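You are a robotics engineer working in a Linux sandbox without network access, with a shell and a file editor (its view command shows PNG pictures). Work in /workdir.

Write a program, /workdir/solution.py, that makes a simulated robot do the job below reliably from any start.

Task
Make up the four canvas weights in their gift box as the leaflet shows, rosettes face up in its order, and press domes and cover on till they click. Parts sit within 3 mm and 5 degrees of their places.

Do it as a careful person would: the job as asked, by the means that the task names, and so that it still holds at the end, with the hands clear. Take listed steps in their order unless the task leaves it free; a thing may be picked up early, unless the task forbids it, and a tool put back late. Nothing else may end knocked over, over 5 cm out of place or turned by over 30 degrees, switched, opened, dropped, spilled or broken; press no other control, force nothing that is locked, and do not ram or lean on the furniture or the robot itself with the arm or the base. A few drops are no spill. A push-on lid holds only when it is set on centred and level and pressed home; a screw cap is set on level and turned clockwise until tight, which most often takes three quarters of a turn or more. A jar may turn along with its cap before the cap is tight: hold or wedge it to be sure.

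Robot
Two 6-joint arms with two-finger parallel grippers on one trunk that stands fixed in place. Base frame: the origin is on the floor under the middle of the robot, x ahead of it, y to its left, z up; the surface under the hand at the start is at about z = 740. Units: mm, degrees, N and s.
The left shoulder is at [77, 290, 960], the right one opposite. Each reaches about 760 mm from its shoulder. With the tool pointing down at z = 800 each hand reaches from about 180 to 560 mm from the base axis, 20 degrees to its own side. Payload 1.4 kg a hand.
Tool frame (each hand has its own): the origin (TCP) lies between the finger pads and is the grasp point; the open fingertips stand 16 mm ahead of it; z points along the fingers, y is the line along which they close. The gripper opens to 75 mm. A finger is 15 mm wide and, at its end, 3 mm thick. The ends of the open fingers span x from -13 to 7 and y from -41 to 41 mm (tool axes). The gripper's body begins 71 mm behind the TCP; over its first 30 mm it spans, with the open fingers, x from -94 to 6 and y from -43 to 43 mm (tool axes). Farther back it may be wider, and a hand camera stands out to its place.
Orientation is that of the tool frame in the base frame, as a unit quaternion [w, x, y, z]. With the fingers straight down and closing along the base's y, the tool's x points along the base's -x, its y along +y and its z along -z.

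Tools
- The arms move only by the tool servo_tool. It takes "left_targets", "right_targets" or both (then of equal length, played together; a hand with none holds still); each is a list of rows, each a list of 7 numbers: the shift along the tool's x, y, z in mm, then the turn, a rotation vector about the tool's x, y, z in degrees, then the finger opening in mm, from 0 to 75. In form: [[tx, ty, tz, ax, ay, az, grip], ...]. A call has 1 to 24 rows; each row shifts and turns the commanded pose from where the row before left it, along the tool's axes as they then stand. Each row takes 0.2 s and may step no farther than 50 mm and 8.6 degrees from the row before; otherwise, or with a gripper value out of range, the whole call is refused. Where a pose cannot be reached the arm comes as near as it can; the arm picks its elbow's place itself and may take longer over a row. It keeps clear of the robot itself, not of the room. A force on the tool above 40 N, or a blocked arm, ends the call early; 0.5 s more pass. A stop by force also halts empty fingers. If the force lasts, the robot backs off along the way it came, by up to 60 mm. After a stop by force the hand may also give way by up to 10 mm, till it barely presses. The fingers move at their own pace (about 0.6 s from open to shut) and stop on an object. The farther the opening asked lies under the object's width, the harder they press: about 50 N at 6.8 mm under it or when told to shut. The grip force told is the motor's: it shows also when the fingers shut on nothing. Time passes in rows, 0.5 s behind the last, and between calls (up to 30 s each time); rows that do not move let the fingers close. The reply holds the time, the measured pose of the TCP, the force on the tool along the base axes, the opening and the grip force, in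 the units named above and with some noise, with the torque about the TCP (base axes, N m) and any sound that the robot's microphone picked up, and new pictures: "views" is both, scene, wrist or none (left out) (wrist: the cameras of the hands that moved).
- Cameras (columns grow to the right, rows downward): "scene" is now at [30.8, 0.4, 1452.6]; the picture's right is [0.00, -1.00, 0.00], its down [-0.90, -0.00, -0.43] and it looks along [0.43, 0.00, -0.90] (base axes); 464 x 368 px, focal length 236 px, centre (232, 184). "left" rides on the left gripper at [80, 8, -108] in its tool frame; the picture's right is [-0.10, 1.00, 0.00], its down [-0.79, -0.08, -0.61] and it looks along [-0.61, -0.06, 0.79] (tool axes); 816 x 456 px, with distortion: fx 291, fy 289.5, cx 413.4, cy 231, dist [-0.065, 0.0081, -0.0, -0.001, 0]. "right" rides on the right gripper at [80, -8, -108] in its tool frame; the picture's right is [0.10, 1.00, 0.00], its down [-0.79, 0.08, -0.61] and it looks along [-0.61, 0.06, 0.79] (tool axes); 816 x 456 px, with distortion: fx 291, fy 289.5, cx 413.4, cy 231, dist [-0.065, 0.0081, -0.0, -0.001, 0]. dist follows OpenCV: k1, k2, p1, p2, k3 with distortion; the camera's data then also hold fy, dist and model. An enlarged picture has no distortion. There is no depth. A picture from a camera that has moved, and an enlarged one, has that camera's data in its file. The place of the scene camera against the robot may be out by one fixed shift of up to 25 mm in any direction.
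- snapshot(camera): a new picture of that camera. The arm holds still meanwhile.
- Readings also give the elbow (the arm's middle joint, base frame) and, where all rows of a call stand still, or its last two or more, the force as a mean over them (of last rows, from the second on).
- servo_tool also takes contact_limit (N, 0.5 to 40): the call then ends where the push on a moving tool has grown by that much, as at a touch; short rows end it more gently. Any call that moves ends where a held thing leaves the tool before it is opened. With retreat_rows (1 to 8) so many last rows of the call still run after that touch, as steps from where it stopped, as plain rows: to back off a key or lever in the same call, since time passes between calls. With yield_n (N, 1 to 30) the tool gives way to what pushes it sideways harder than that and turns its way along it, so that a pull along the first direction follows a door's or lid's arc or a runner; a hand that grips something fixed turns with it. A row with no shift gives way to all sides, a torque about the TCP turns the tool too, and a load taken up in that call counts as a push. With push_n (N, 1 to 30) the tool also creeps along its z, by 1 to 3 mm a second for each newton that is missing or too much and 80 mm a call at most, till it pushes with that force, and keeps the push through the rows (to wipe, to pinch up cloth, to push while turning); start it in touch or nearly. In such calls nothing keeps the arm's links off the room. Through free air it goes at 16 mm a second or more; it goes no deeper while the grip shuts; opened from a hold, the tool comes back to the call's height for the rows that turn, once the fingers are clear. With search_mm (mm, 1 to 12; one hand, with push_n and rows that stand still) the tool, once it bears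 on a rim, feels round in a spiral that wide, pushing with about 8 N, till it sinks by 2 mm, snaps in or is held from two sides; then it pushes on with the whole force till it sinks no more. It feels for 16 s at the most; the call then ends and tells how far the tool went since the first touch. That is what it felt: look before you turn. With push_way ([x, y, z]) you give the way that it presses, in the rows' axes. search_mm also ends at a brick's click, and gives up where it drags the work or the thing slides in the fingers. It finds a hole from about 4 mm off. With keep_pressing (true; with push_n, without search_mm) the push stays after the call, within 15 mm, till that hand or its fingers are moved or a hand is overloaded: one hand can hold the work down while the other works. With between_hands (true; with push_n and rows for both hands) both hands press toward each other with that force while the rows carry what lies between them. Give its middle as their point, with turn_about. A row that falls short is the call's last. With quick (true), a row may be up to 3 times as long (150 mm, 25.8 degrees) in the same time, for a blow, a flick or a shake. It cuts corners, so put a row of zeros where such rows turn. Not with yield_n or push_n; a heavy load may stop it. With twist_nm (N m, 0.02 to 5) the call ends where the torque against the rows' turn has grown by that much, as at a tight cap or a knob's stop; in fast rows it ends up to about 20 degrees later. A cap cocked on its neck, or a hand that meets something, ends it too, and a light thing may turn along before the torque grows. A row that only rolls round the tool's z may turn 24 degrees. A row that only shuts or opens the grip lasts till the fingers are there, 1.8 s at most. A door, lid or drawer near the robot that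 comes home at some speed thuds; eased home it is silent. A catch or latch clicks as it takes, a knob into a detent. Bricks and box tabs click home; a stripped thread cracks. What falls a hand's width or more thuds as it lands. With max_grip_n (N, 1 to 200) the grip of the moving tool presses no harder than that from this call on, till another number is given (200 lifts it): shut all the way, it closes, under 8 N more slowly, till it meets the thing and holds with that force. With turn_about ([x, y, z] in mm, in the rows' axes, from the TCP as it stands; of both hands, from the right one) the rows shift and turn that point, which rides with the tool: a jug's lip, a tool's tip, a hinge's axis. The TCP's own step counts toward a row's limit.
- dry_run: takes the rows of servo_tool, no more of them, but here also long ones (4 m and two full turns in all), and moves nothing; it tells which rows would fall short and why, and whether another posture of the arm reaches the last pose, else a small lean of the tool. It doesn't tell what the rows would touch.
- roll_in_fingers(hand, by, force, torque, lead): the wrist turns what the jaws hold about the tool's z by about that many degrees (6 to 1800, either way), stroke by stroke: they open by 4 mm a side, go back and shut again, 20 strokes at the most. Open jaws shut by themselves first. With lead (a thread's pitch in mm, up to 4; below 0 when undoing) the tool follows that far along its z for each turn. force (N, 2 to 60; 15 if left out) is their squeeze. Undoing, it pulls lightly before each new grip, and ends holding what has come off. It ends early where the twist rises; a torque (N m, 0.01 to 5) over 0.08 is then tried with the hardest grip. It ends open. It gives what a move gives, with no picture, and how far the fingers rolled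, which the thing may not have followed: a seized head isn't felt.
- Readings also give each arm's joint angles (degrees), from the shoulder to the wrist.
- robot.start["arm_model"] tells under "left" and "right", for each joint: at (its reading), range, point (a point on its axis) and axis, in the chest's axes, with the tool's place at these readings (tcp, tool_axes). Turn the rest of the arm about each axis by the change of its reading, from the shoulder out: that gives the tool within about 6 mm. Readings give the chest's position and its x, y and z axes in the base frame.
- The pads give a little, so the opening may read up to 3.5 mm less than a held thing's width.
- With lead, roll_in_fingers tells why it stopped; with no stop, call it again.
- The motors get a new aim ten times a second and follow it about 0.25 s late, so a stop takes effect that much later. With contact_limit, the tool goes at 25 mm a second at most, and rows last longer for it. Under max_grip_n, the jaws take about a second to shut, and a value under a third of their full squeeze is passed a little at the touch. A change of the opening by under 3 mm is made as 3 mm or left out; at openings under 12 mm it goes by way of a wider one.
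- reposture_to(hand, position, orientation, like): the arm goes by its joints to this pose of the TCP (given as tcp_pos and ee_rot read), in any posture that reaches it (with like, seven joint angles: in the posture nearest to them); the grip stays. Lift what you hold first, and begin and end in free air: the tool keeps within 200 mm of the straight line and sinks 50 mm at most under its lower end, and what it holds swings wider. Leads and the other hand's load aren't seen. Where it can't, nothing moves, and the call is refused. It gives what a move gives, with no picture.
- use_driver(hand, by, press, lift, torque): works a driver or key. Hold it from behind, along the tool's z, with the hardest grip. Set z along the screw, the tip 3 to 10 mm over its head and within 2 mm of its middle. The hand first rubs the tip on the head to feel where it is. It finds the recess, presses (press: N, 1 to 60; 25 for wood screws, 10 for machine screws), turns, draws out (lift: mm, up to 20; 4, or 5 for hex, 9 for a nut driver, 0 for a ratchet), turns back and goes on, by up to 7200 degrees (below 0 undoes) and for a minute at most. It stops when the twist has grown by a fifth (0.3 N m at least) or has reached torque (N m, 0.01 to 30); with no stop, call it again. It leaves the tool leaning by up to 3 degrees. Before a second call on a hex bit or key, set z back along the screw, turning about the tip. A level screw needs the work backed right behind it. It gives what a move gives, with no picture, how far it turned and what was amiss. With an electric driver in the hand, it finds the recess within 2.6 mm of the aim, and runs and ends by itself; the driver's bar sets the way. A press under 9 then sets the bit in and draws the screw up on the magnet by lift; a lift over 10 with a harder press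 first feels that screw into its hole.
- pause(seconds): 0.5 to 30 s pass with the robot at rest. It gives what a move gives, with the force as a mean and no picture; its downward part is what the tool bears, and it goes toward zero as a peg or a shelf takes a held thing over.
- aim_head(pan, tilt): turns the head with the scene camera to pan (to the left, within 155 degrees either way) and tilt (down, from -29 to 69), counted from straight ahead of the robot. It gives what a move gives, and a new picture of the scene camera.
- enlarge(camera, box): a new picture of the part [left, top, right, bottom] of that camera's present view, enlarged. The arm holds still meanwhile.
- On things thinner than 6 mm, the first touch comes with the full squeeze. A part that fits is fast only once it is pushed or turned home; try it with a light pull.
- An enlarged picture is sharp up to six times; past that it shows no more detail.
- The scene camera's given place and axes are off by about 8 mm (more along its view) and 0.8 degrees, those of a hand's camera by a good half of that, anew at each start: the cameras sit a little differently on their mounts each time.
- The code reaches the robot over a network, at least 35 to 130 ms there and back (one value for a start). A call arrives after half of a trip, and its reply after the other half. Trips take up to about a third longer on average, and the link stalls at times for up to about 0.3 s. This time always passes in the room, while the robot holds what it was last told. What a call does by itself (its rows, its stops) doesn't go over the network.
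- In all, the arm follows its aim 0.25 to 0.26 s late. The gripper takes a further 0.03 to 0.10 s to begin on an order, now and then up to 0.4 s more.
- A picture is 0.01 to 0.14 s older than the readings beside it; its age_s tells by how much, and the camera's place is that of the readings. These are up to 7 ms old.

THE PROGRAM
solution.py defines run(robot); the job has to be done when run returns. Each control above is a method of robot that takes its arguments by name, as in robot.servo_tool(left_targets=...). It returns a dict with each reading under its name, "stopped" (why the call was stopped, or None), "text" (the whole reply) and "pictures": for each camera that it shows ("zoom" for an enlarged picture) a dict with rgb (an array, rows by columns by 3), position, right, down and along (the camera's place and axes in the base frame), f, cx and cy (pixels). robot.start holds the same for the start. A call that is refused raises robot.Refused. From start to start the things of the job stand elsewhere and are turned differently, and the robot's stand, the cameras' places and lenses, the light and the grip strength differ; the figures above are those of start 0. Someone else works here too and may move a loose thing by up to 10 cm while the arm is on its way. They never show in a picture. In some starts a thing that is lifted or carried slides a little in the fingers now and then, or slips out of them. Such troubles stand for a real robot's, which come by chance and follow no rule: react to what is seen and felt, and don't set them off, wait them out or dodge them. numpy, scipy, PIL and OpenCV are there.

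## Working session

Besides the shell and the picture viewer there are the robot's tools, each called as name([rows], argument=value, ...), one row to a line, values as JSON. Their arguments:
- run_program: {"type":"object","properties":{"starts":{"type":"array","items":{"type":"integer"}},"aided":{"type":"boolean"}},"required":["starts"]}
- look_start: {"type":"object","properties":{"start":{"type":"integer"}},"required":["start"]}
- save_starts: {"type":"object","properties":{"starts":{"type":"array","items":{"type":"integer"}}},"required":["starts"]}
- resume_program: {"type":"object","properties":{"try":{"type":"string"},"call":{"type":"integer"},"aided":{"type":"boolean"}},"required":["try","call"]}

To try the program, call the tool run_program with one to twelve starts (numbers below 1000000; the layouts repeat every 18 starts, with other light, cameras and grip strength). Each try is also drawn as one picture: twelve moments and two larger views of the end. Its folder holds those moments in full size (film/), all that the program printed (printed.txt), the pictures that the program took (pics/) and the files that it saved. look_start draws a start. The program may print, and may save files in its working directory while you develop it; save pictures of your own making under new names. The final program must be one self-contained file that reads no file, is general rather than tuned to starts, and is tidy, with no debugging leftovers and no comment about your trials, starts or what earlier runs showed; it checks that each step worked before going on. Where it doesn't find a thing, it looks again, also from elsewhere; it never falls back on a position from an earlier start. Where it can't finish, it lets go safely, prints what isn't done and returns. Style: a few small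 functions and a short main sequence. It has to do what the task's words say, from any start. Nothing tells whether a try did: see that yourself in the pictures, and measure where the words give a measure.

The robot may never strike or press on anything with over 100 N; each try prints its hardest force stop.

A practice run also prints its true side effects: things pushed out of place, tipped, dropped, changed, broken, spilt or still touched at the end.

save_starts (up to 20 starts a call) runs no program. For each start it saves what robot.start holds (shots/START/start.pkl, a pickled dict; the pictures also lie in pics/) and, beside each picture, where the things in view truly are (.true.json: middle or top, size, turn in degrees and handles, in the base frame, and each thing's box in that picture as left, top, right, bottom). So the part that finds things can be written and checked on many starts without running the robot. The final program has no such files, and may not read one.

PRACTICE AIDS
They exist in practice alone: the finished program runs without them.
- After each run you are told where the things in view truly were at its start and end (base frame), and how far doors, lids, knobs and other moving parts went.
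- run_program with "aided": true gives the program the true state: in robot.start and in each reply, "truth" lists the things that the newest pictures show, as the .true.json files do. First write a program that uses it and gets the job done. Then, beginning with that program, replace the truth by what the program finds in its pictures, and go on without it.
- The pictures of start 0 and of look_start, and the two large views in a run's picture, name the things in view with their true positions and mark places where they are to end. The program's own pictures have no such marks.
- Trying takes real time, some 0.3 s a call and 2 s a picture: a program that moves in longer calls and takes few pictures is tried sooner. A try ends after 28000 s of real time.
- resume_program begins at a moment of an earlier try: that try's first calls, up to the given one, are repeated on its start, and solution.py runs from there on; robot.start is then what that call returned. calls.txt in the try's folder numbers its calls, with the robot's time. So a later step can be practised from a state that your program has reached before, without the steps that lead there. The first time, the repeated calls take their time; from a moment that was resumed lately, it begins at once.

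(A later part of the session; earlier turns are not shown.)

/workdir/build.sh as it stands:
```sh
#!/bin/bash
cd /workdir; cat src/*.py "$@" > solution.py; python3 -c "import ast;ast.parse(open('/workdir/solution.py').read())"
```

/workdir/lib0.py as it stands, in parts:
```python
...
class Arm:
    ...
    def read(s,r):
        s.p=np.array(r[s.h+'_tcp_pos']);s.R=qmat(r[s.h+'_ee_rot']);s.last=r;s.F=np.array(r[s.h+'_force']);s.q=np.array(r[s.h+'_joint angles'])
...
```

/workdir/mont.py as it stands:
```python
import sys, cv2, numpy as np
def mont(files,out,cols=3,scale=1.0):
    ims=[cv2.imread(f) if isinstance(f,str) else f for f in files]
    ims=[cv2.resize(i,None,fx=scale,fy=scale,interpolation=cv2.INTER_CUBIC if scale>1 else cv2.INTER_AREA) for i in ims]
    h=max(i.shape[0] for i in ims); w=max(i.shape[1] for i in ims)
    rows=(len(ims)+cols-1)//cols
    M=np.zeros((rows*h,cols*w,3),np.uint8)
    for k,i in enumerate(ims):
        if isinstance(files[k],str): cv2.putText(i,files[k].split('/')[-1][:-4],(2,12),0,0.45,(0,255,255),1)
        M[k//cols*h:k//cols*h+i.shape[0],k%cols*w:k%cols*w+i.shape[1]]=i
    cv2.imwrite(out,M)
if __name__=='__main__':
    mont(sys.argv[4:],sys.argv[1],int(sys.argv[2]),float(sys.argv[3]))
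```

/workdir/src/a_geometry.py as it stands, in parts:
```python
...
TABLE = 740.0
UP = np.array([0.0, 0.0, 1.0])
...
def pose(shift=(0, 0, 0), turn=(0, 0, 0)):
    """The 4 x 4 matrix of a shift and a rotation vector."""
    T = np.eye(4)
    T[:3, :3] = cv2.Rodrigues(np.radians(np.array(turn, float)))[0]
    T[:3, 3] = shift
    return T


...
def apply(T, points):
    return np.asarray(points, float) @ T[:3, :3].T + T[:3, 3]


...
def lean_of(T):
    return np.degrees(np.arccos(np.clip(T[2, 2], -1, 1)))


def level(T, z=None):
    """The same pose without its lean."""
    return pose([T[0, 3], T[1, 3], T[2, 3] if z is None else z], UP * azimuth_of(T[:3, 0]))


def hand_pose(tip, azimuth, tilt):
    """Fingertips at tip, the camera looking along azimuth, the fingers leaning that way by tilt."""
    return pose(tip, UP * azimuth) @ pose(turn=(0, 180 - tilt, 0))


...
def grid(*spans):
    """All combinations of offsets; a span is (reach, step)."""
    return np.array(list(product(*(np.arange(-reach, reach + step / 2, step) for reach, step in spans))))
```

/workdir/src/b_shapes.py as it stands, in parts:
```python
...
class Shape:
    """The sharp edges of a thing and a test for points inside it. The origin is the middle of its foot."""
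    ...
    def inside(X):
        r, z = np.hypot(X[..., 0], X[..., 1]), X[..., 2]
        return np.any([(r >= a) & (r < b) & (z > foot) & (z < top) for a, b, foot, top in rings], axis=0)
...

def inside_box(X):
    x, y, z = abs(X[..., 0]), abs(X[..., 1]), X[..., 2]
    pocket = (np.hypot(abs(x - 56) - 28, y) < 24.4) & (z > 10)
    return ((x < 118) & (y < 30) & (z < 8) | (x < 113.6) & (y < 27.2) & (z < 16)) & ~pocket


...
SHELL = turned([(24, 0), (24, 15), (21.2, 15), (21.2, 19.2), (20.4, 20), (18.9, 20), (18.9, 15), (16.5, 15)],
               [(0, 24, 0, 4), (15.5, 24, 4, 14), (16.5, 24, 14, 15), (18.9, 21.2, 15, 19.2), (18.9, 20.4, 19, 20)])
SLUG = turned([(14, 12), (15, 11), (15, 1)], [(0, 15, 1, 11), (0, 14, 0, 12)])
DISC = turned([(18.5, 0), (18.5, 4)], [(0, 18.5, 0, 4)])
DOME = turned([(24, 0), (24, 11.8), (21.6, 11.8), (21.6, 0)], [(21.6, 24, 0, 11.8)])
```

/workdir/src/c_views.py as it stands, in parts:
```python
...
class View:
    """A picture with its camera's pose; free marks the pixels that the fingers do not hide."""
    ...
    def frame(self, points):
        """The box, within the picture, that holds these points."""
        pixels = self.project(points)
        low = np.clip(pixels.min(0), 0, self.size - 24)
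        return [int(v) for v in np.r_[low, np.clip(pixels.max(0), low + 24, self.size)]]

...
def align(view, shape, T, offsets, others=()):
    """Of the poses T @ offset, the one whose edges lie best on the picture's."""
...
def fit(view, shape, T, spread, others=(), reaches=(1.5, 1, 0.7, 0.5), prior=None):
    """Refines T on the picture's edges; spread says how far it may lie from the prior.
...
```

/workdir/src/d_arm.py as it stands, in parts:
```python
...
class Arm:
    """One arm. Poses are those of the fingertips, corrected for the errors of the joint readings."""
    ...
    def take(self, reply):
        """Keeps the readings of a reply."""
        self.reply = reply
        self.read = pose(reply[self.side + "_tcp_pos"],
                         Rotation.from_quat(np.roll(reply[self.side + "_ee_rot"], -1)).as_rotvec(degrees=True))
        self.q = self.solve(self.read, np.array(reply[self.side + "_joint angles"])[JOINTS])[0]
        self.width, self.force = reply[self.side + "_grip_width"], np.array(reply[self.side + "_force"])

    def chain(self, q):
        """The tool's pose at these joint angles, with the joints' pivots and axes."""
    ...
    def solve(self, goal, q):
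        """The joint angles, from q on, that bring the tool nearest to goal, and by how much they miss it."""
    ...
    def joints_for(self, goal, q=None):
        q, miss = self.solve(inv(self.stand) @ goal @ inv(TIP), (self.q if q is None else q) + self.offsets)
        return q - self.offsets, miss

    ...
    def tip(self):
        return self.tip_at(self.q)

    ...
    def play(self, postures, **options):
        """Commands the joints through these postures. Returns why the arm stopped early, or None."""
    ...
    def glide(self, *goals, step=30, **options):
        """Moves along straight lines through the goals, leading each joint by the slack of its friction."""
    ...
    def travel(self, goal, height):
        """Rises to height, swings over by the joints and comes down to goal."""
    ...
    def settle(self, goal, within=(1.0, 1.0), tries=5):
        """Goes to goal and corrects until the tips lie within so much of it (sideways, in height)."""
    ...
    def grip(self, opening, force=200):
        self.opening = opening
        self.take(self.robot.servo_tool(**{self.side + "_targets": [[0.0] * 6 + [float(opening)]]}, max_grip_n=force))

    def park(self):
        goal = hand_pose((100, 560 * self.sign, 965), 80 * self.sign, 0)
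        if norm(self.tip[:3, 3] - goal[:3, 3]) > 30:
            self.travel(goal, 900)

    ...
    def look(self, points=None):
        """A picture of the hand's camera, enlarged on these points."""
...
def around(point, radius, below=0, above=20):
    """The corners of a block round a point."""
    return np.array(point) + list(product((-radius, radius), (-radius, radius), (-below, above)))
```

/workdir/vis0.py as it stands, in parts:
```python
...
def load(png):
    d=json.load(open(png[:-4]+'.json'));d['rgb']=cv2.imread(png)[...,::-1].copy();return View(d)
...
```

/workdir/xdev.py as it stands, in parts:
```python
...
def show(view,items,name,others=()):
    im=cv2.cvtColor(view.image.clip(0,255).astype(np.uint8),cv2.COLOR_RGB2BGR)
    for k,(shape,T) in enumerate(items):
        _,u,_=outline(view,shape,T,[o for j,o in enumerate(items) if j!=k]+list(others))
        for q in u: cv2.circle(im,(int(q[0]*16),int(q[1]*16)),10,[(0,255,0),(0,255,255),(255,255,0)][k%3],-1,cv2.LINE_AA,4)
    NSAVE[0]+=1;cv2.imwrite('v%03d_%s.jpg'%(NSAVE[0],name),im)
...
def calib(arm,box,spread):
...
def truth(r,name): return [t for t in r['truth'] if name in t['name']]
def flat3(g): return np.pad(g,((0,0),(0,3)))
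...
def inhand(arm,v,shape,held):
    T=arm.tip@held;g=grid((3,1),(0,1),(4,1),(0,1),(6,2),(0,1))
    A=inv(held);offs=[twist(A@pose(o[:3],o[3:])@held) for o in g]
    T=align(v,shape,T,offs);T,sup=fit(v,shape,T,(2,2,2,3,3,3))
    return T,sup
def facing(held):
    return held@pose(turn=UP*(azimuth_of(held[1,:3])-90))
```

View /workdir/tmp/a.png

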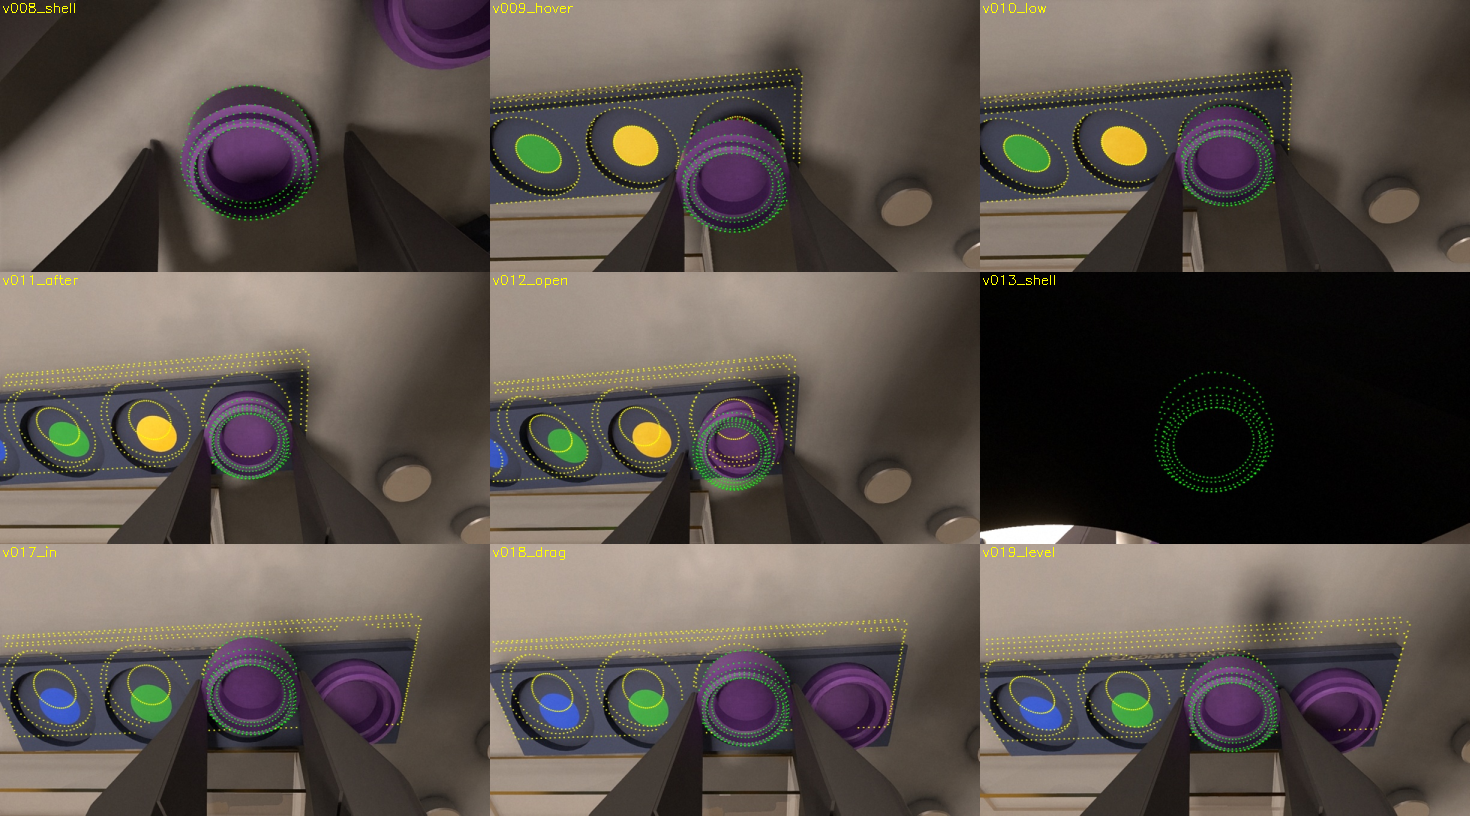

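```bash
cd /workdir/runs/014_start16 && sed -n '30,52p' calls.txt | cut -c1-220; ls . film; python3 ../../mont.py ../../tmp/a.png 3 1 $(ls film/*.png | sed -n '5,7p')
```

```text
30 57.1 s enlarge
31 58.3 s servo_tool
32 60.9 s servo_tool
33 60.9 s enlarge
34 62.1 s servo_tool
35 62.9 s servo_tool
36 63.6 s servo_tool
37 64.4 s servo_tool
38 65.2 s servo_tool
39 66.0 s servo_tool
40 66.8 s servo_tool
41 67.5 s servo_tool
42 67.6 s enlarge
43 70.0 s servo_tool
44 71.0 s servo_tool
45 71.8 s servo_tool
46 71.9 s enlarge
47 74.4 s servo_tool
48 75.2 s servo_tool
49 76.0 s servo_tool
50 76.7 s servo_tool
51 77.5 s servo_tool
52 77.6 s enlarge
.:
calls.txt
film
film.png
pics
printed.txt
solution.py
v001_cal.jpg
v002_cal.jpg
v003_cal.jpg
v004_cal.jpg
v005_cal.jpg
v006_cal.jpg
v007_shell.jpg
v008_shell.jpg
v009_hover.jpg
v010_low.jpg
v011_after.jpg
v012_open.jpg
v013_shell.jpg
v014_shell.jpg
v015_hover.jpg
v016_low.jpg
v017_in.jpg
v018_drag.jpg
v019_level.jpg
v020_open.jpg
v021_shell.jpg
v022_shell.jpg
v023_hover.jpg
v024_low.jpg
v025_down.jpg
v026_open.jpg
v027_shell.jpg
v028_shell.jpg
v029_hover.jpg
v030_low.jpg
v031_down.jpg
v032_open.jpg

film:
00_0s.png
01_12s.png
02_24s.png
03_36s.png
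04_61s.png
05_71s.png
06_77s.png
07_89s.png
08_100s.png
09_113s.png
10_127s.png
11_136s.png
```

View /workdir/tmp/a.png

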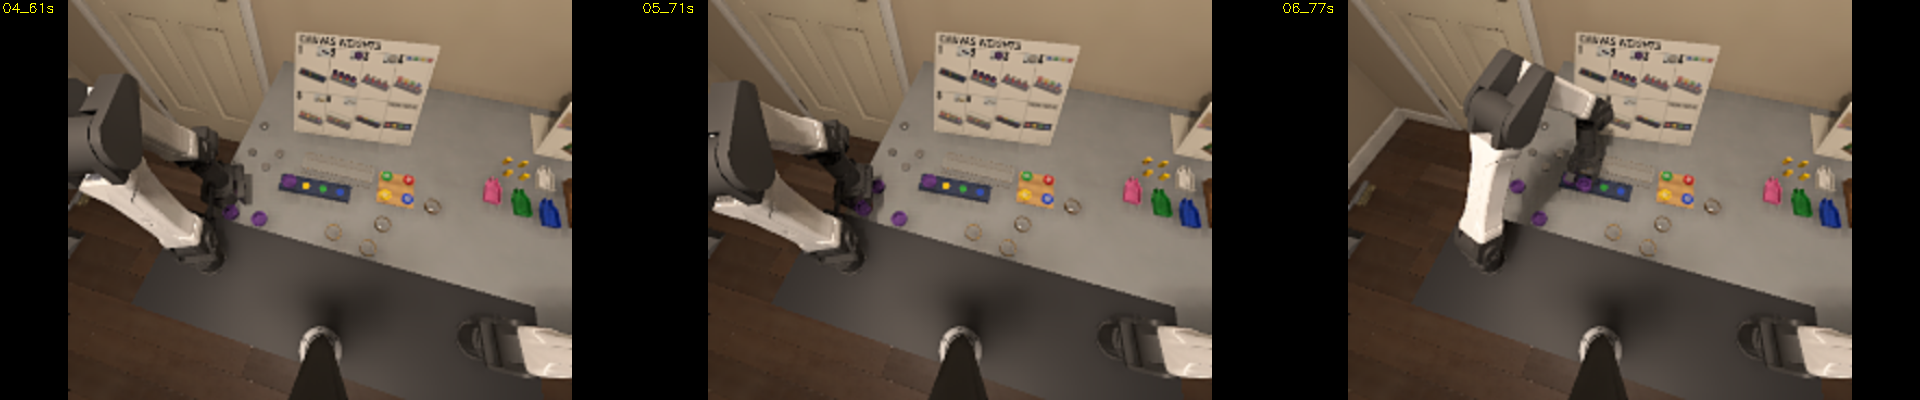

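```bash
cd /workdir && cat >> xdev.py <<'EOF'
class Rec:
    def __init__(s,robot):
        s.r=robot; s.start=robot.start; s.Refused=robot.Refused; s.log=[('start',{},s.slim(robot.start))]
    def slim(s,r):
        d={k:v for k,v in r.items() if k!='pictures'}
        d['pictures']={c:{k:(v if k!='rgb' else None) for k,v in p.items()} for c,p in r.get('pictures',{}).items()}
        return d
    def __getattr__(s,n):
        def f(**k):
            r=getattr(s.r,n)(**k); s.log.append((n,k,s.slim(r))); return r
        return f
    def save(s): pickle.dump(s.log,open('log.pkl','wb'))
def extra(r): return {q:v for q,v in r.items() if not q.startswith(('left_','right_','chest','head')) and q not in('text','truth','pictures','time') and v is not None}
EOF
cat > exp10.py <<'EOF'
def run(robot):
    robot=Rec(robot);L,R=Arm(robot,'left'),Arm(robot,'right');L.park();a=R;D=[]
    t=truth(robot.start,'box')[0];box=pose([*t['centre'][:2],TABLE],UP*t['yaw'])
    box=calib(a,box,.3);a.grip(0)
    for P,az,tilt in (((300,-10,TABLE),40,0),((300,-250,TABLE),80,0),((530,-290,TABLE),0,15),((520,-330,TABLE),-60,0)):
        P=np.array(P,float);a.travel(hand_pose(P+UP*10,az,tilt),TABLE+70)
        for dz in (4,0,-3,-6,-10,-15,-22,-10,-3,5,20):
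            q=a.joints_for(hand_pose(P+UP*dz,az,tilt))[0];a.play([q]*3)
            _,pv,ax=a.chain(a.q);tq=np.array(a.reply['right_torque']);tau=np.cross(ax,a.read[:3,3]-pv)@a.force/1000+ax@tq
            D.append((P,dz,q-a.q,tau,a.force,tq,a.tip[:3,3]-P))
        print(P,[(d[1],d[6].round(1).tolist(),d[4].tolist()) for d in D[-11:][1:8:2]])
    X=np.radians([d[2] for d in D]);Y=np.array([d[3] for d in D])
    for j in range(6): c=np.polyfit(X[:,j],Y[:,j],1);print(j,c.round(2).tolist(),round(float(np.std(Y[:,j]-np.polyval(c,X[:,j]))),3),round(float(np.ptp(Y[:,j])),2))
    pickle.dump(D,open('D.pkl','wb'))
    P=np.array([300,-10,TABLE]);a.travel(hand_pose(P+UP*10,40,0),TABLE+70)
    for kw in (dict(contact_limit=3),dict(push_n=10)):
        a.settle(hand_pose(P+UP*5,40,0))
        if 'push_n' in kw: a.play([a.solve(a.command,a.q)[0]]*6,**kw)
        else: a.glide(hand_pose(P-UP*25,40,0),step=3,**kw)
        print(kw,a.tip[:3,3]-P,a.force,extra(a.reply));a.take(robot.servo_tool(right_targets=[[0]*7]*3));print(' zero',a.tip[:3,3]-P,a.force)
        a.take(robot.servo_tool(right_targets=[[0,0,-20,0,0,0,0]]));print(' up20',a.tip[:3,3]-P,a.force);a.command=a.read
    robot.save()
EOF
./build.sh xdev.py exp10.py; python3 - <<'EOF'
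import json
for t in json.load(open('/workdir/shots/16/pics/000_scene.true.json'))['things']: print(t['name'][:12],t['centre'][:2],end=';')
EOF
```

```text
gift box bas [361.0, 135.0];weight shell [232.0, 191.0];steel slug [404.0, 323.0];rosette disc [475.0, -149.0];weight shell [214.0, 365.0];steel slug [468.0, 296.0];rosette disc [401.0, -84.0];weight shell [220.0, 272.0];steel slug [446.0, 390.0];rosette disc [470.0, -79.0];weight shell [304.0, 383.0];steel slug [569.0, 394.0];rosette disc [405.0, -154.0];gold-rimmed  [241.0, 43.0];gold-rimmed  [223.0, -67.0];gold-rimmed  [307.0, -95.0];
```

run_program(starts=[16], aided=true)

```text
start 16: the program ran to its end; ended at 109 s after 77 calls; force stops 0; side effects: none; picture: runs/015_start16/film.png
truly, at the start (base frame, mm): gift box base middle [361.0, 135.0, 748.0], turned -86.0 degrees; weight shell middle [232.0, 191.0, 750.0], turned 22.0 degrees; steel slug middle [404.0, 323.0, 746.0], turned -16.0 degrees; rosette disc middle [475.0, -149.0, 757.0], turned -86.0 degrees; weight shell middle [214.0, 365.0, 750.0], turned 12.0 degrees; steel slug middle [468.0, 296.0, 746.0], turned -89.0 degrees; rosette disc middle [401.0, -84.0, 757.0], turned -86.0 degrees; weight shell middle [220.0, 272.0, 750.0], turned -22.0 degrees; steel slug middle [446.0, 390.0, 746.0], turned 165.0 degrees; rosette disc middle [470.0, -79.0, 757.0], turned -86.0 degrees; weight shell middle [304.0, 383.0, 750.0], turned 67.0 degrees; steel slug middle [569.0, 394.0, 746.0], turned 134.0 degrees; rosette disc middle [405.0, -154.0, 757.0], turned -86.0 degrees; gold-rimmed dome middle [241.0, 43.0, 749.0], turned 137.0 degrees; gold-rimmed dome middle [223.0, -67.0, 749.0], turned -24.0 degrees;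 gold-rimmed dome middle [307.0, -95.0, 749.0], turned -69.0 degrees
truly, at the end (base frame, mm): gift box base middle [361.0, 135.0, 748.0], turned -86.0 degrees; weight shell middle [232.0, 191.0, 750.0], turned 22.0 degrees; steel slug middle [404.0, 323.0, 746.0], turned -16.0 degrees; rosette disc middle [475.0, -149.0, 757.0], turned -86.0 degrees; weight shell middle [214.0, 365.0, 750.0], turned 12.0 degrees; steel slug middle [468.0, 296.0, 746.0], turned -89.0 degrees; rosette disc middle [401.0, -84.0, 757.0], turned -86.0 degrees; weight shell middle [220.0, 272.0, 750.0], turned -22.0 degrees; steel slug middle [446.0, 390.0, 746.0], turned 165.0 degrees; rosette disc middle [470.0, -79.0, 757.0], turned -86.0 degrees; weight shell middle [304.0, 383.0, 750.0], turned 67.0 degrees; steel slug middle [569.0, 394.0, 746.0], turned 134.0 degrees; rosette disc middle [405.0, -154.0, 757.0], turned -86.0 degrees; gold-rimmed dome middle [241.0, 43.0, 749.0], turned 137.0 degrees; gold-rimmed dome middle [223.0, -67.0, 749.0], turned -24.0 degrees; gold-rimmed dome middle [307.0, -95.0, 749.0], turned -69.0 degrees
mount True [ 1.3  3.9 -3.4  0.1 -0.  -0.4]
noreach 50 0
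noreach 0 -10
right offsets [-0.   0.  -0.3  3.7  2.5 -0.9] stand [ 2.   3.  -0.9 -0.2  0.4  0. ] res [0.34, 3.2, 0.35, 0.18, 0.31, 0.19]
[300. -10. 740.] [(0, [1.8, 1.5, 4.8], [-0.4, -0.3, 0.3]), (-6, [2.4, 2.2, 0.1], [-1.0, 0.3, 3.4]), (-15, [2.6, 2.1, -0.6], [-0.8, -1.2, 6.5]), (-10, [2.4, 2.2, -0.2], [-0.3, 0.5, 4.7])]
[ 300. -250.  740.] [(0, [2.4, 1.5, 3.0], [-0.7, 0.2, 0.9]), (-6, [2.5, 1.4, 0.3], [-2.7, 0.8, 6.3]), (-15, [2.6, 1.3, -0.6], [-4.6, 1.9, 18.8]), (-10, [2.7, 1.5, -0.0], [-1.7, 3.1, 13.6])]
[ 530. -290.  740.] [(0, [2.4, 0.8, 7.5], [0.5, -1.0, -0.2]), (-6, [2.8, 1.1, 0.9], [-3.4, 0.3, 1.3]), (-15, [2.7, 0.6, 0.1], [-2.9, -0.6, 6.1]), (-10, [3.0, 1.3, 0.5], [-3.5, 0.2, 3.6])]
[ 520. -330.  740.] [(0, [0.2, -1.2, 4.0], [-2.7, 0.2, 0.9]), (-6, [3.2, -1.8, 0.5], [-0.4, 0.2, 0.3]), (-15, [3.4, -1.8, -0.7], [-1.0, -0.6, 4.6]), (-10, [3.2, -1.8, -0.4], [0.6, -1.1, 3.7])]
0 [-98.25, 0.04] 0.266 1.55
1 [-59.52, 0.03] 0.61 6.56
2 [-58.62, 0.07] 0.405 2.6
3 [-11.15, 0.14] 0.263 1.68
4 [4.94, -0.02] 0.092 0.39
5 [-1.55, 0.01] 0.06 0.31
{'contact_limit': 3} [ 0.1 -0.7  0.6] [0.1 0.5 0.1] {'stopped': "stopped in row 3 (right hand): the force on the tool changed by as much as was asked; the commanded pose now lies on the row's line, as far along as the tool got", "right joints allow a turn about the tool's z of": [110.0, -130.0], 'stopped in row 3 (right hand)': "the force on the tool changed by as much as was asked; the commanded pose now lies on the row's line, as far along as the tool got"}
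 zero [ 0.1 -0.7  0.6] [0.8 0.  0.6]
 up20 [-3.7 -4.3 12.3] [ 0.1  0.3 -0.9]
{'push_n': 10} [ 0.4  0.5 -0.5] [-0.8 -2.2  6.3] {"right joints allow a turn about the tool's z of": [110.0, -130.0]}
 zero [ 0.4  0.5 -0.5] [-0.8 -2.3  6.5]
 up20 [-1.1 -1.3  1.6] [ 1.8  1.1 -2. ]
```

```bash
cd /workdir && python3 - <<'EOF'
import pickle,numpy as np
np.set_printoptions(precision=2,suppress=True,linewidth=200)
D=pickle.load(open('runs/015_start16/D.pkl','rb'))
for d in D[:11]+D[15:19]+D[26:30]: print('%3d'%d[1],d[2],-d[3],d[4],d[5])
EOF
```

```text
  4 [-0.06  0.52  0.13 -0.15 -0.11  0.02] [-0.18 -0.15 -0.53 -0.42  0.06 -0.06] [-1.4 -0.8  0.5] [-0.05  0.   -0.05]
  0 [-0.01  0.65  0.21 -0.37 -0.11  0.07] [-0.03 -0.03 -0.18 -0.17  0.04 -0.02] [-0.4 -0.3  0.3] [-0.02  0.04 -0.02]
 -3 [-0.05  0.68  0.34 -0.43 -0.17  0.02] [-0.17  0.19  0.28  0.14  0.08 -0.02] [0.1 0.8 0.2] [-0.01  0.02  0.01]
 -6 [-0.02  0.76  0.38 -0.55 -0.17 -0.06] [-0.35  1.14  0.43 -0.2   0.16 -0.06] [-1.   0.3  3.4] [-0.04 -0.03 -0.02]
-10 [-0.05  1.26  0.48 -1.15 -0.17  0.02] [ 0.03  1.62  0.92 -0.03  0.02  0.01] [0.4 0.3 4.3] [-0.05  0.01  0.02]
-15 [ 0.    1.88  0.58 -1.87 -0.17 -0.03] [ 0.05  2.04  0.56 -0.55  0.08 -0.01] [-0.8 -1.2  6.5] [-0.02  0.04 -0.01]
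-22 [ 0.01  2.79  0.7  -2.9  -0.16 -0.02] [-0.03  2.86  0.8  -0.76  0.08 -0.01] [-1.3 -1.5  9.1] [-0.08 -0.01 -0.01]
-10 [-0.03  1.26  0.48 -1.14 -0.16  0.04] [-0.16  1.71  0.87 -0.12  0.1  -0.08] [-0.3  0.5  4.7] [-0.07 -0.01 -0.05]
 -3 [-0.04  0.4   0.29 -0.1  -0.17  0.03] [-0.2   0.54  0.45  0.1   0.08 -0.04] [0.  0.9 1.2] [-0.05  0.   -0.01]
  5 [-0.03 -0.57  0.15  0.34 -0.18  0.05] [-0.2  -0.09  0.28  0.3   0.08 -0.08] [ 0.2  1.3 -0.9] [-0.01 -0.02 -0.05]
 20 [-0.05 -1.02 -0.43  0.45 -0.17  0.05] [ 0.27 -0.62 -0.53 -0.12 -0.12  0.03] [ 0.  -1.1 -1.4] [ 0.04 -0.01 -0.01]
-10 [-0.03  2.1   0.6  -2.33  0.13  0.25] [-0.31  2.33  0.84 -0.49 -0.11 -0.08] [-2.   0.8 11.8] [-0.01  0.05  0.  ]
-15 [-0.1   3.09  0.77 -3.55 -0.02  0.19] [-0.74  3.48  0.81 -1.07 -0.05 -0.17] [-4.6  1.9 18.8] [-0.07  0.07  0.01]
-22 [-0.29  4.32  1.16 -5.45 -0.26  0.01] [-1.05  5.37  1.7  -1.33 -0.19 -0.2 ] [-5.5  2.9 27.8] [-0.15  0.11  0.02]
-10 [-0.31  1.82  0.98 -2.77 -0.26 -0.01] [-0.85  2.93  1.52 -0.3   0.09 -0.08] [-1.7  3.1 13.6] [-0.1   0.06 -0.01]
-10 [ 0.04  1.47 -0.13 -0.44  0.32 -0.04] [ 0.27  1.04 -0.25 -0.63 -0.03 -0.02] [-3.2 -0.6  3.7] [ 0.03  0.01 -0.03]
-15 [ 0.07  2.07 -0.11 -1.05  0.31 -0.12] [ 0.24  2.2   0.48 -0.46 -0.03  0.02] [-2.9 -0.6  6.1] [0.   0.   0.01]
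-22 [ 0.03  2.76  0.26 -2.24  0.31 -0.04] [-0.06  2.87  0.18 -1.02  0.08 -0.03] [-5.4  0.   8.8] [-0.02  0.06 -0.01]
-10 [-0.02  1.35  0.08 -0.64  0.3  -0.1 ] [-0.16  0.97 -0.35 -0.67  0.11 -0.  ] [-3.5  0.2  3.6] [ 0.02 -0.03  0.02]
```

```bash
cd /workdir
python3 - <<'EOF'
s=open('src/b_shapes.py').read()
s=s.replace('''def inside_box(X):''','''def joined(parts):
    """One shape of several (shape, place)."""
    edges = [np.c_[apply(T, shape.points), shape.tangents @ T[:3, :3].T] for shape, T in parts]
    return Shape(edges, lambda X: np.any([shape.inside(apply(inv(T), X)) for shape, T in parts], axis=0))


def inside_box(X):''')
open('src/b_shapes.py','w').write(s)
EOF
cat >> xdev.py <<'EOF'
def track(v,shape,T,others=()):
    A,s=fit(v,shape,T,(3,3,2,.4,.4,1),others,(2,1.5,1,.7,.5))
    if s<.6:
        B=align(v,shape,T,grid((12,1.2),(12,1.2),(2.4,1.2),(0,1),(0,1),(3,1)),others);B,s2=fit(v,shape,B,(3,3,2,.4,.4,1),others)
        if s2>s: return B,s2
    return A,s
def loose(v,shape,T,others=(),reach=5,turn=12):
    T=align(v,shape,T,grid((reach,1),(reach,1),(4,1),(turn/2,turn/2),(turn/2,turn/2),(0,1)),others);return fit(v,shape,T,(2,2,2,4,4,.01),others)
class Lab:
    def __init__(s,robot,box): s.box=box;s.parts=[(BOX,np.eye(4))];s.robot=robot
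    def see(s,a,shape,held,seat,tag=None):
        asm=joined(s.parts);v=a.look(around((s.box@seat)[:3,3],52,10,35));T,sup=inhand(a,v,shape,held)
        s.box,sb=track(v,asm,s.box,[(shape,T)])
        if tag: show(v,[(shape,T),(asm,s.box)],tag)
        return facing(inv(a.tip)@T),T,min(sup,sb)
    def result(s,a,shape,seat,tag):
        asm=joined(s.parts);v=a.look(around((s.box@seat)[:3,3],52,10,30));s.box,sb=track(v,asm,s.box,[(shape,s.box@seat)])
        T,sup=loose(v,shape,s.box@seat@pose(UP*2),[(asm,s.box)]);show(v,[(shape,T),(asm,s.box)],tag)
        return T,inv(s.box@seat)@T,min(sup,sb)
    def pick(s,a,shape,T,az,tilt,z,opening,force,name):
        others=[(joined(s.parts),s.box)] if norm(T[:2,3]-s.box[:2,3])<100 else []
        a.opening=opening;st=a.travel(hand_pose(T[:3,3]+UP*(z+30),az,tilt),TABLE+70)
        if st: print('stop',st[:50])
        v=a.look(around(T[:3,3],45));T=level(T);T=align(v,shape,T,flat3(grid((12,1),(12,1),(4,1))),others);T,sup=fit(v,shape,T,(3,3,3,.5,.5,.01),others);show(v,[(shape,T)],name,others)
        goal=hand_pose(T[:3,3]+UP*z,az,tilt);a.settle(goal,(1.5,.7),8);a.grip(0,force);held=inv(a.tip)@T;held[1,3]=0
        a.glide(pose(UP*35)@goal);return facing(held)
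    def insert(s,a,shape,held,seat,az,rim,r,tilt,start,over,side,level_out,opening,name):
        a.travel(pose((s.box@seat)[:3,3]+UP*(rim+22),UP*az)@inv(held),TABLE+70)
        held,T,sup=s.see(a,shape,held,seat);b0=s.box.copy();sg=np.sign(tilt) or 1;dip=r*np.sin(np.radians(abs(tilt)))
        def goal(x,z,t): return pose((s.box@seat)[:3,3],UP*az)@pose((x*sg,side,z),(0,t,0))@inv(held)
        def rel(T): return (inv(pose((s.box@seat)[:3,3],UP*az))@T)[:3,3]
        a.settle(goal(-start,rim+dip+2,tilt),(1,1),4);held,T,sup=s.see(a,shape,held,seat,name+'_low');out='low %s %.2f h%.1f'%(rel(T),sup,held[2,3])
        if tilt:
            a.glide(goal(-start,rim+dip-2.5,tilt),goal(over,rim+dip-3.5,tilt),step=2)
            if level_out:
                held,T,sup=s.see(a,shape,held,seat,name+'_drag');out+=' drag %s'%rel(T)
                a.glide(goal(over/2,rim-level_out,0),step=2)
        else: a.glide(goal(-start,rim-level_out,0),step=2)
        held,T,sup=s.see(a,shape,held,seat,name+'_end');out+=' end %s %.0f %.2f'%(rel(T),lean_of(T),sup)
        a.grip(opening);a.glide(pose(UP*25)@a.tip);T,R,sup=s.result(a,shape,seat,name+'_res')
        print(name,(tilt,start,over,side,level_out),out,'=>',R[:3,3],'%.0f %.2f'%(lean_of(R),sup),'box',(s.box-b0)[:2,3]);return T,R
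EOF
cat > exp11.py <<'EOF'
def run(robot):
    robot=Rec(robot);L,R=Arm(robot,'left'),Arm(robot,'right');R.park()
    t=truth(robot.start,'box')[0];box=pose([*t['centre'][:2],TABLE],UP*t['yaw'])
    lab=Lab(robot,calib(L,box,.3));a=L;seat=pose((-28,0,10));T=pose((322,121,TABLE));az=-15
    for m in ((0,0,0,0,4),(0,1,0,0,4),(0,0,0,1.5,4),(0,2.5,0,0,4),(12,3,3,0,0),(12,3,3,2,0),(12,3,3,-2,4),(12,3,3,2,4),(-12,3,3,2,4),(-12,3,3,-2,4),(12,3,3,0,4)):
        held=lab.pick(a,SHELL,T,az,0,11,62,20,'shell')
        T,Rr=lab.insert(a,SHELL,held,seat,az,6,24,*m,58,'shell')
    lab.parts.append((SHELL,seat))
    held=lab.pick(a,SLUG,pose((403,191,TABLE)),az,0,6,55,20,'slug')
    lab.insert(a,SLUG,held,pose((-28,0,14)),az,11,15,0,1.5,0,0,1,40,'slug');lab.parts.append((SLUG,pose((-28,0,14))))
    L.park();a=R;lab.box=calib2(a,lab);seat=pose((-28,0,26));az=25
    discs=[(492,-95),(495,-165),(565,-161)]
    for m,xy in zip(((12,3,3,0,0),),discs):
        held=lab.pick(a,DISC,pose((*xy,TABLE+14)),0,0,1,52,15,'disc')
        T,Rr=lab.insert(a,DISC,held,seat,az,4,18.5,*m,46,'disc')
    lab.parts.append((DISC,seat));seat=pose((-28,0,25))
    held=lab.pick(a,DOME,pose((370,-180,TABLE)),20,0,3,66,15,'dome')
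    T,Rr=lab.insert(a,DOME,held,seat,az,5,21,0,0,0,0,4,58,'dome')
    robot.save()
def calib2(arm,lab):
    global BOX
    BOX=joined(lab.parts);return calib(arm,lab.box,.3)
EOF
./build.sh xdev.py exp11.py
```

```text
(no output)
```

run_program(starts=[15], aided=true)

```text
start 15: the program ran to its end; ended at 314 s after 301 calls; force stops 0; side effects: none; picture: runs/016_start15/film.png
truly, at the start (base frame, mm): gift box base middle [415.0, 11.0, 748.0], turned -92.0 degrees; weight shell middle [260.0, 212.0, 750.0], turned 125.0 degrees; steel slug middle [593.0, 257.0, 746.0], turned -149.0 degrees; rosette disc middle [565.0, -161.0, 757.0], turned -87.0 degrees; weight shell middle [322.0, 121.0, 750.0], turned -41.0 degrees; steel slug middle [277.0, 41.0, 746.0], turned -21.0 degrees; rosette disc middle [492.0, -95.0, 757.0], turned -87.0 degrees; weight shell middle [283.0, -28.0, 750.0], turned 59.0 degrees; steel slug middle [403.0, 191.0, 746.0], turned -62.0 degrees; rosette disc middle [562.0, -92.0, 757.0], turned -87.0 degrees; weight shell middle [422.0, 270.0, 750.0], turned -89.0 degrees; steel slug middle [286.0, 310.0, 746.0], turned -24.0 degrees; rosette disc middle [495.0, -165.0, 757.0], turned -87.0 degrees; gold-rimmed dome middle [456.0, -326.0, 749.0], turned -40.0 degrees; gold-rimmed dome middle [243.0, -271.0, 749.0], turned -101.0 degrees; gold-rimmed dome middle [370.0, -180.0, 749.0], turned -18.0 degrees
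truly, at the end (base frame, mm): gift box base middle [406.0, 28.0, 748.0], turned -90.0 degrees; weight shell middle [260.0, 212.0, 750.0], turned 125.0 degrees; steel slug middle [593.0, 257.0, 746.0], turned -149.0 degrees; rosette disc middle [565.0, -161.0, 757.0], turned -87.0 degrees; weight shell middle [406.0, 56.0, 760.0], turned -49.0 degrees; steel slug middle [277.0, 41.0, 746.0], turned -21.0 degrees; rosette disc middle [373.0, 35.0, 755.0], turned -67.0 degrees; weight shell middle [283.0, -28.0, 750.0], turned 59.0 degrees; steel slug middle [406.0, 56.0, 760.0], turned -60.0 degrees; rosette disc middle [562.0, -92.0, 757.0], turned -87.0 degrees; weight shell middle [422.0, 270.0, 750.0], turned -89.0 degrees; steel slug middle [286.0, 310.0, 746.0], turned -24.0 degrees; rosette disc middle [495.0, -165.0, 757.0], turned -87.0 degrees; gold-rimmed dome middle [456.0, -326.0, 749.0], turned -40.0 degrees; gold-rimmed dome middle [243.0, -271.0, 749.0], turned -101.0 degrees; gold-rimmed dome middle [367.0, 38.0, 764.0], turned -17.0 degrees
mount True [ 2.1  3.1 -2.   0.1 -0.1 -0.2]
noreach 0 -10
left offsets [-0.4  0.1  0.6 -0.1 -1.4  0.3] stand [ 5.3  4.9  0.8  0.2 -0.2  0. ] res [1.27, 1.52, 0.54, 0.16, 0.28, 0.2]
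shell (0, 0, 0, 0, 4) low [-0.8 -0.1  6.5] 0.79 h9.4 end [-0.4 -0.2  4.6] 1 0.79 => [-0.1  0.   0.4] 0 0.77 box [1.3 1.3]
shell (0, 1, 0, 0, 4) low [ 0.1 -1.5  8.3] 0.81 h9.1 end [ 0.1  0.2 -0.1] 1 0.72 => [-0.3 -0.5  0.3] 0 0.77 box [0.6 2.8]
shell (0, 0, 0, 1.5, 4) low [-1.   1.3  7.6] 0.80 h9.9 end [2.2 0.1 2.7] 2 0.59 => [ 0.2 -0.5  0.4] 0 0.75 box [1.3 1.9]
shell (0, 2.5, 0, 0, 4) low [-3.2 -0.6  8.4] 0.74 h6.8 end [-1.8 -1.5  6.3] 0 0.77 => [-0.4  0.3  0.2] 0 0.77 box [1.5 1.5]
shell (12, 3, 3, 0, 0) low [-1.4  0.3 12.1] 0.81 h8.5 end [1.3 1.1 9. ] 12 0.76 => [-0.  -0.1  0.1] 1 0.71 box [-0.6  1.2]
shell (12, 3, 3, 2, 0) low [-1.4  2.4 13.5] 0.79 h11.1 end [2.3 1.2 8.2] 7 0.77 => [ 0.3 -0.3  0.2] 0 0.76 box [-0.  1.]
shell (12, 3, 3, -2, 4) low [-1.8 -2.5 10. ] 0.78 h11.8 drag [ 1.4 -1.8  9.3] end [0.4 0.4 1. ] 4 0.74 => [-0.6 -0.4  0.6] 1 0.75 box [-1.4 -0.7]
shell (12, 3, 3, 2, 4) low [-2.8  2.  10.4] 0.77 h11.5 drag [0.3 1.5 8. ] end [0.4 0.6 3.2] 8 0.77 => [-0.5  0.1  0.3] 0 0.76 box [1.8 1.1]
shell (-12, 3, 3, 2, 4) low [ 1.4  2.1 11.5] 0.72 h9.0 drag [0.6 1.5 7.8] end [0.  0.3 2.1] 1 0.72 => [-0.1 -0.3  0.3] 0 0.79 box [-1.4  3.8]
shell (-12, 3, 3, -2, 4) low [ 2.9 -0.6 11.7] 0.70 h11.5 drag [-0.4 -2.4  9.8] end [-1.6 -3.5  6. ] 1 0.80 => [-0.1  0.4  0.2] 0 0.77 box [0.4 0.2]
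shell (12, 3, 3, 0, 4) low [-1.3  0.1 10.7] 0.80 h10.7 drag [2.2 1.  9.9] end [0.3 2.3 5.7] 1 0.79 => [-0.2 -0.2  0.3] 0 0.75 box [ 0.1 -0.3]
slug (0, 1.5, 0, 0, 1) low [-1.8  0.2 11.6] 0.85 h5.2 end [-2.7 -1.1 12.7] 1 0.87 => [1.2 1.6 1. ] 11 0.48 box [0.7 1.3]
mount True [-1.9  0.9  2.1 -0.2 -0.   0.1]
noreach 0 -10
right offsets [-0.   0.   0.7 -0.8  1.3 -1.2] stand [ 1.   0.   1.7 -0.5 -0.2  0. ] res [0.97, 0.7, 0.61, 0.23, 0.36, 0.23]
disc (12, 3, 3, 0, 0) low [-18.2  -3.1   3.8] 0.72 h0.4 end [-14.1  -1.8   4.8] 5 0.77 => [ 1.  -1.1  2.9] 0 0.78 box [ 0.9 -1.2]
dome (0, 0, 0, 0, 4) low [-10.3  -3.2   8.9] 0.77 h2.2 end [-13.7  -3.8   3.1] 4 0.83 => [ 1.7 -5.  -2.7] 8 0.54 box [ 0.5 -2.2]
```

```bash
cd /workdir/runs/016_start15 && ls v04[3-9]* v05* v06* v07* | tr '\n' ' '; python3 ../../mont.py ../../tmp/a.png 3 0.62 $(ls *shell_end* | sed -n 10p) $(ls *shell_res* | sed -n 10p) *slug_end* *slug_res* *_disc.jpg *disc_end* *disc_res* *_dome.jpg *dome_end*
```

```text
v043_shell_end.jpg v044_shell_res.jpg v045_shell.jpg v046_shell_low.jpg v047_shell_drag.jpg v048_shell_end.jpg v049_shell_res.jpg v050_shell.jpg v051_shell_low.jpg v052_shell_drag.jpg v053_shell_end.jpg v054_shell_res.jpg v055_slug.jpg v056_slug_low.jpg v057_slug_end.jpg v058_slug_res.jpg v059_cal.jpg v060_cal.jpg v061_cal.jpg v062_cal.jpg v063_cal.jpg v064_disc.jpg v065_disc_low.jpg v066_disc_end.jpg v067_disc_res.jpg v068_dome.jpg v069_dome_low.jpg v070_dome_end.jpg v071_dome_res.jpg 
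```

View /workdir/tmp/a.png

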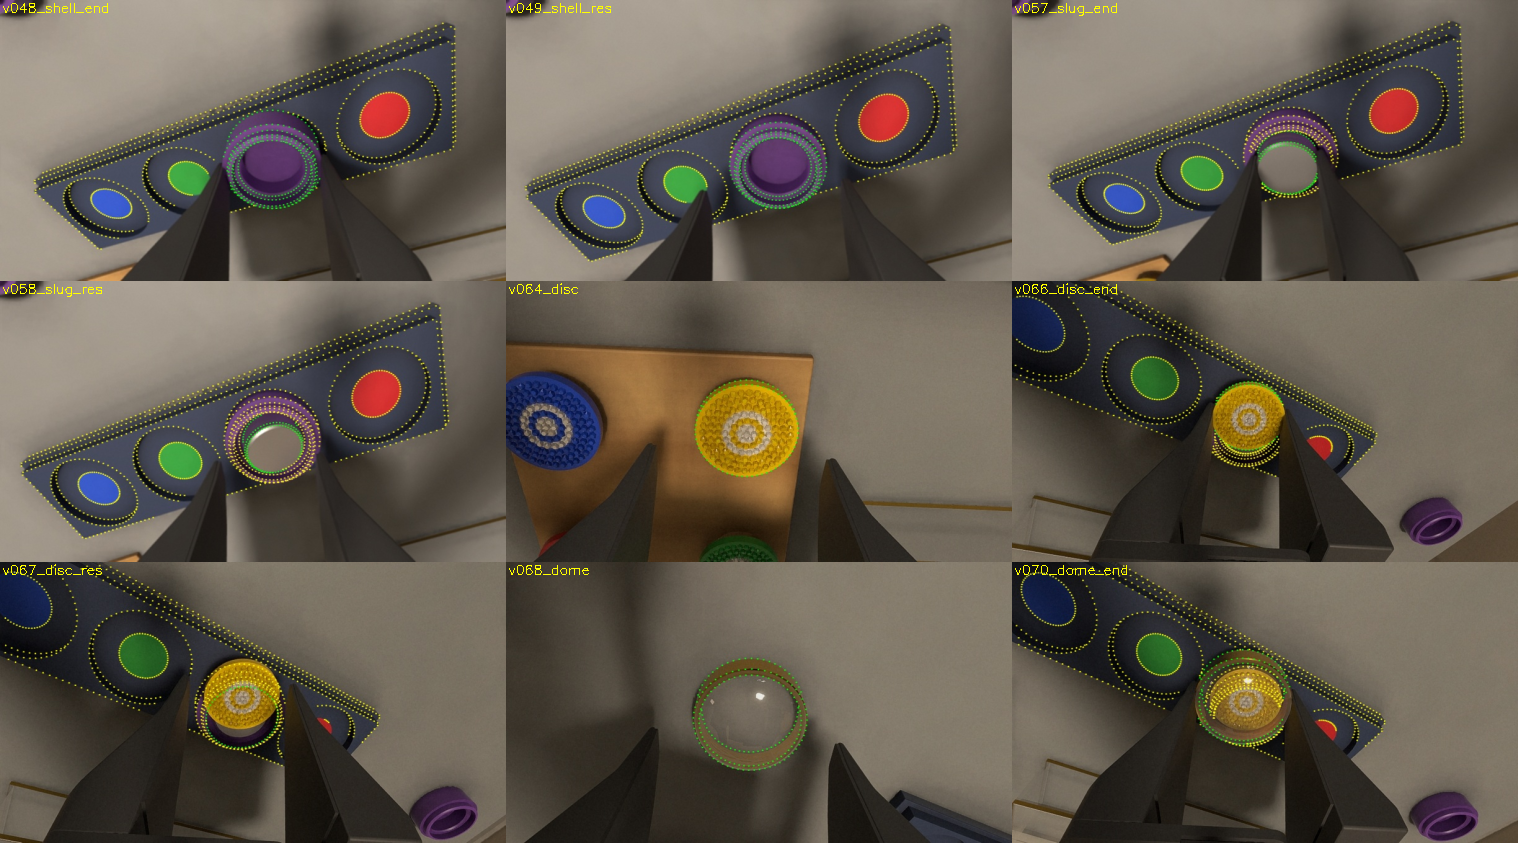

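```bash
cd /workdir
cat > exp12.py <<'EOF'
def run(robot):
    for side in ('left','right'):
        s=Arm(robot,side).park()
        if s: print(s[:60])
    whole=View(robot.aim_head(pan=0,tilt=60)['pictures']['scene'])
    for x,y in product((310,610),(-405,-135,135,405)):
        robot.enlarge(camera='scene',box=whole.frame(np.array([x,y,TABLE])+list(product((-165,165),(-150,150),(0,20)))))
EOF
./build.sh exp12.py
```

```text
(no output)
```

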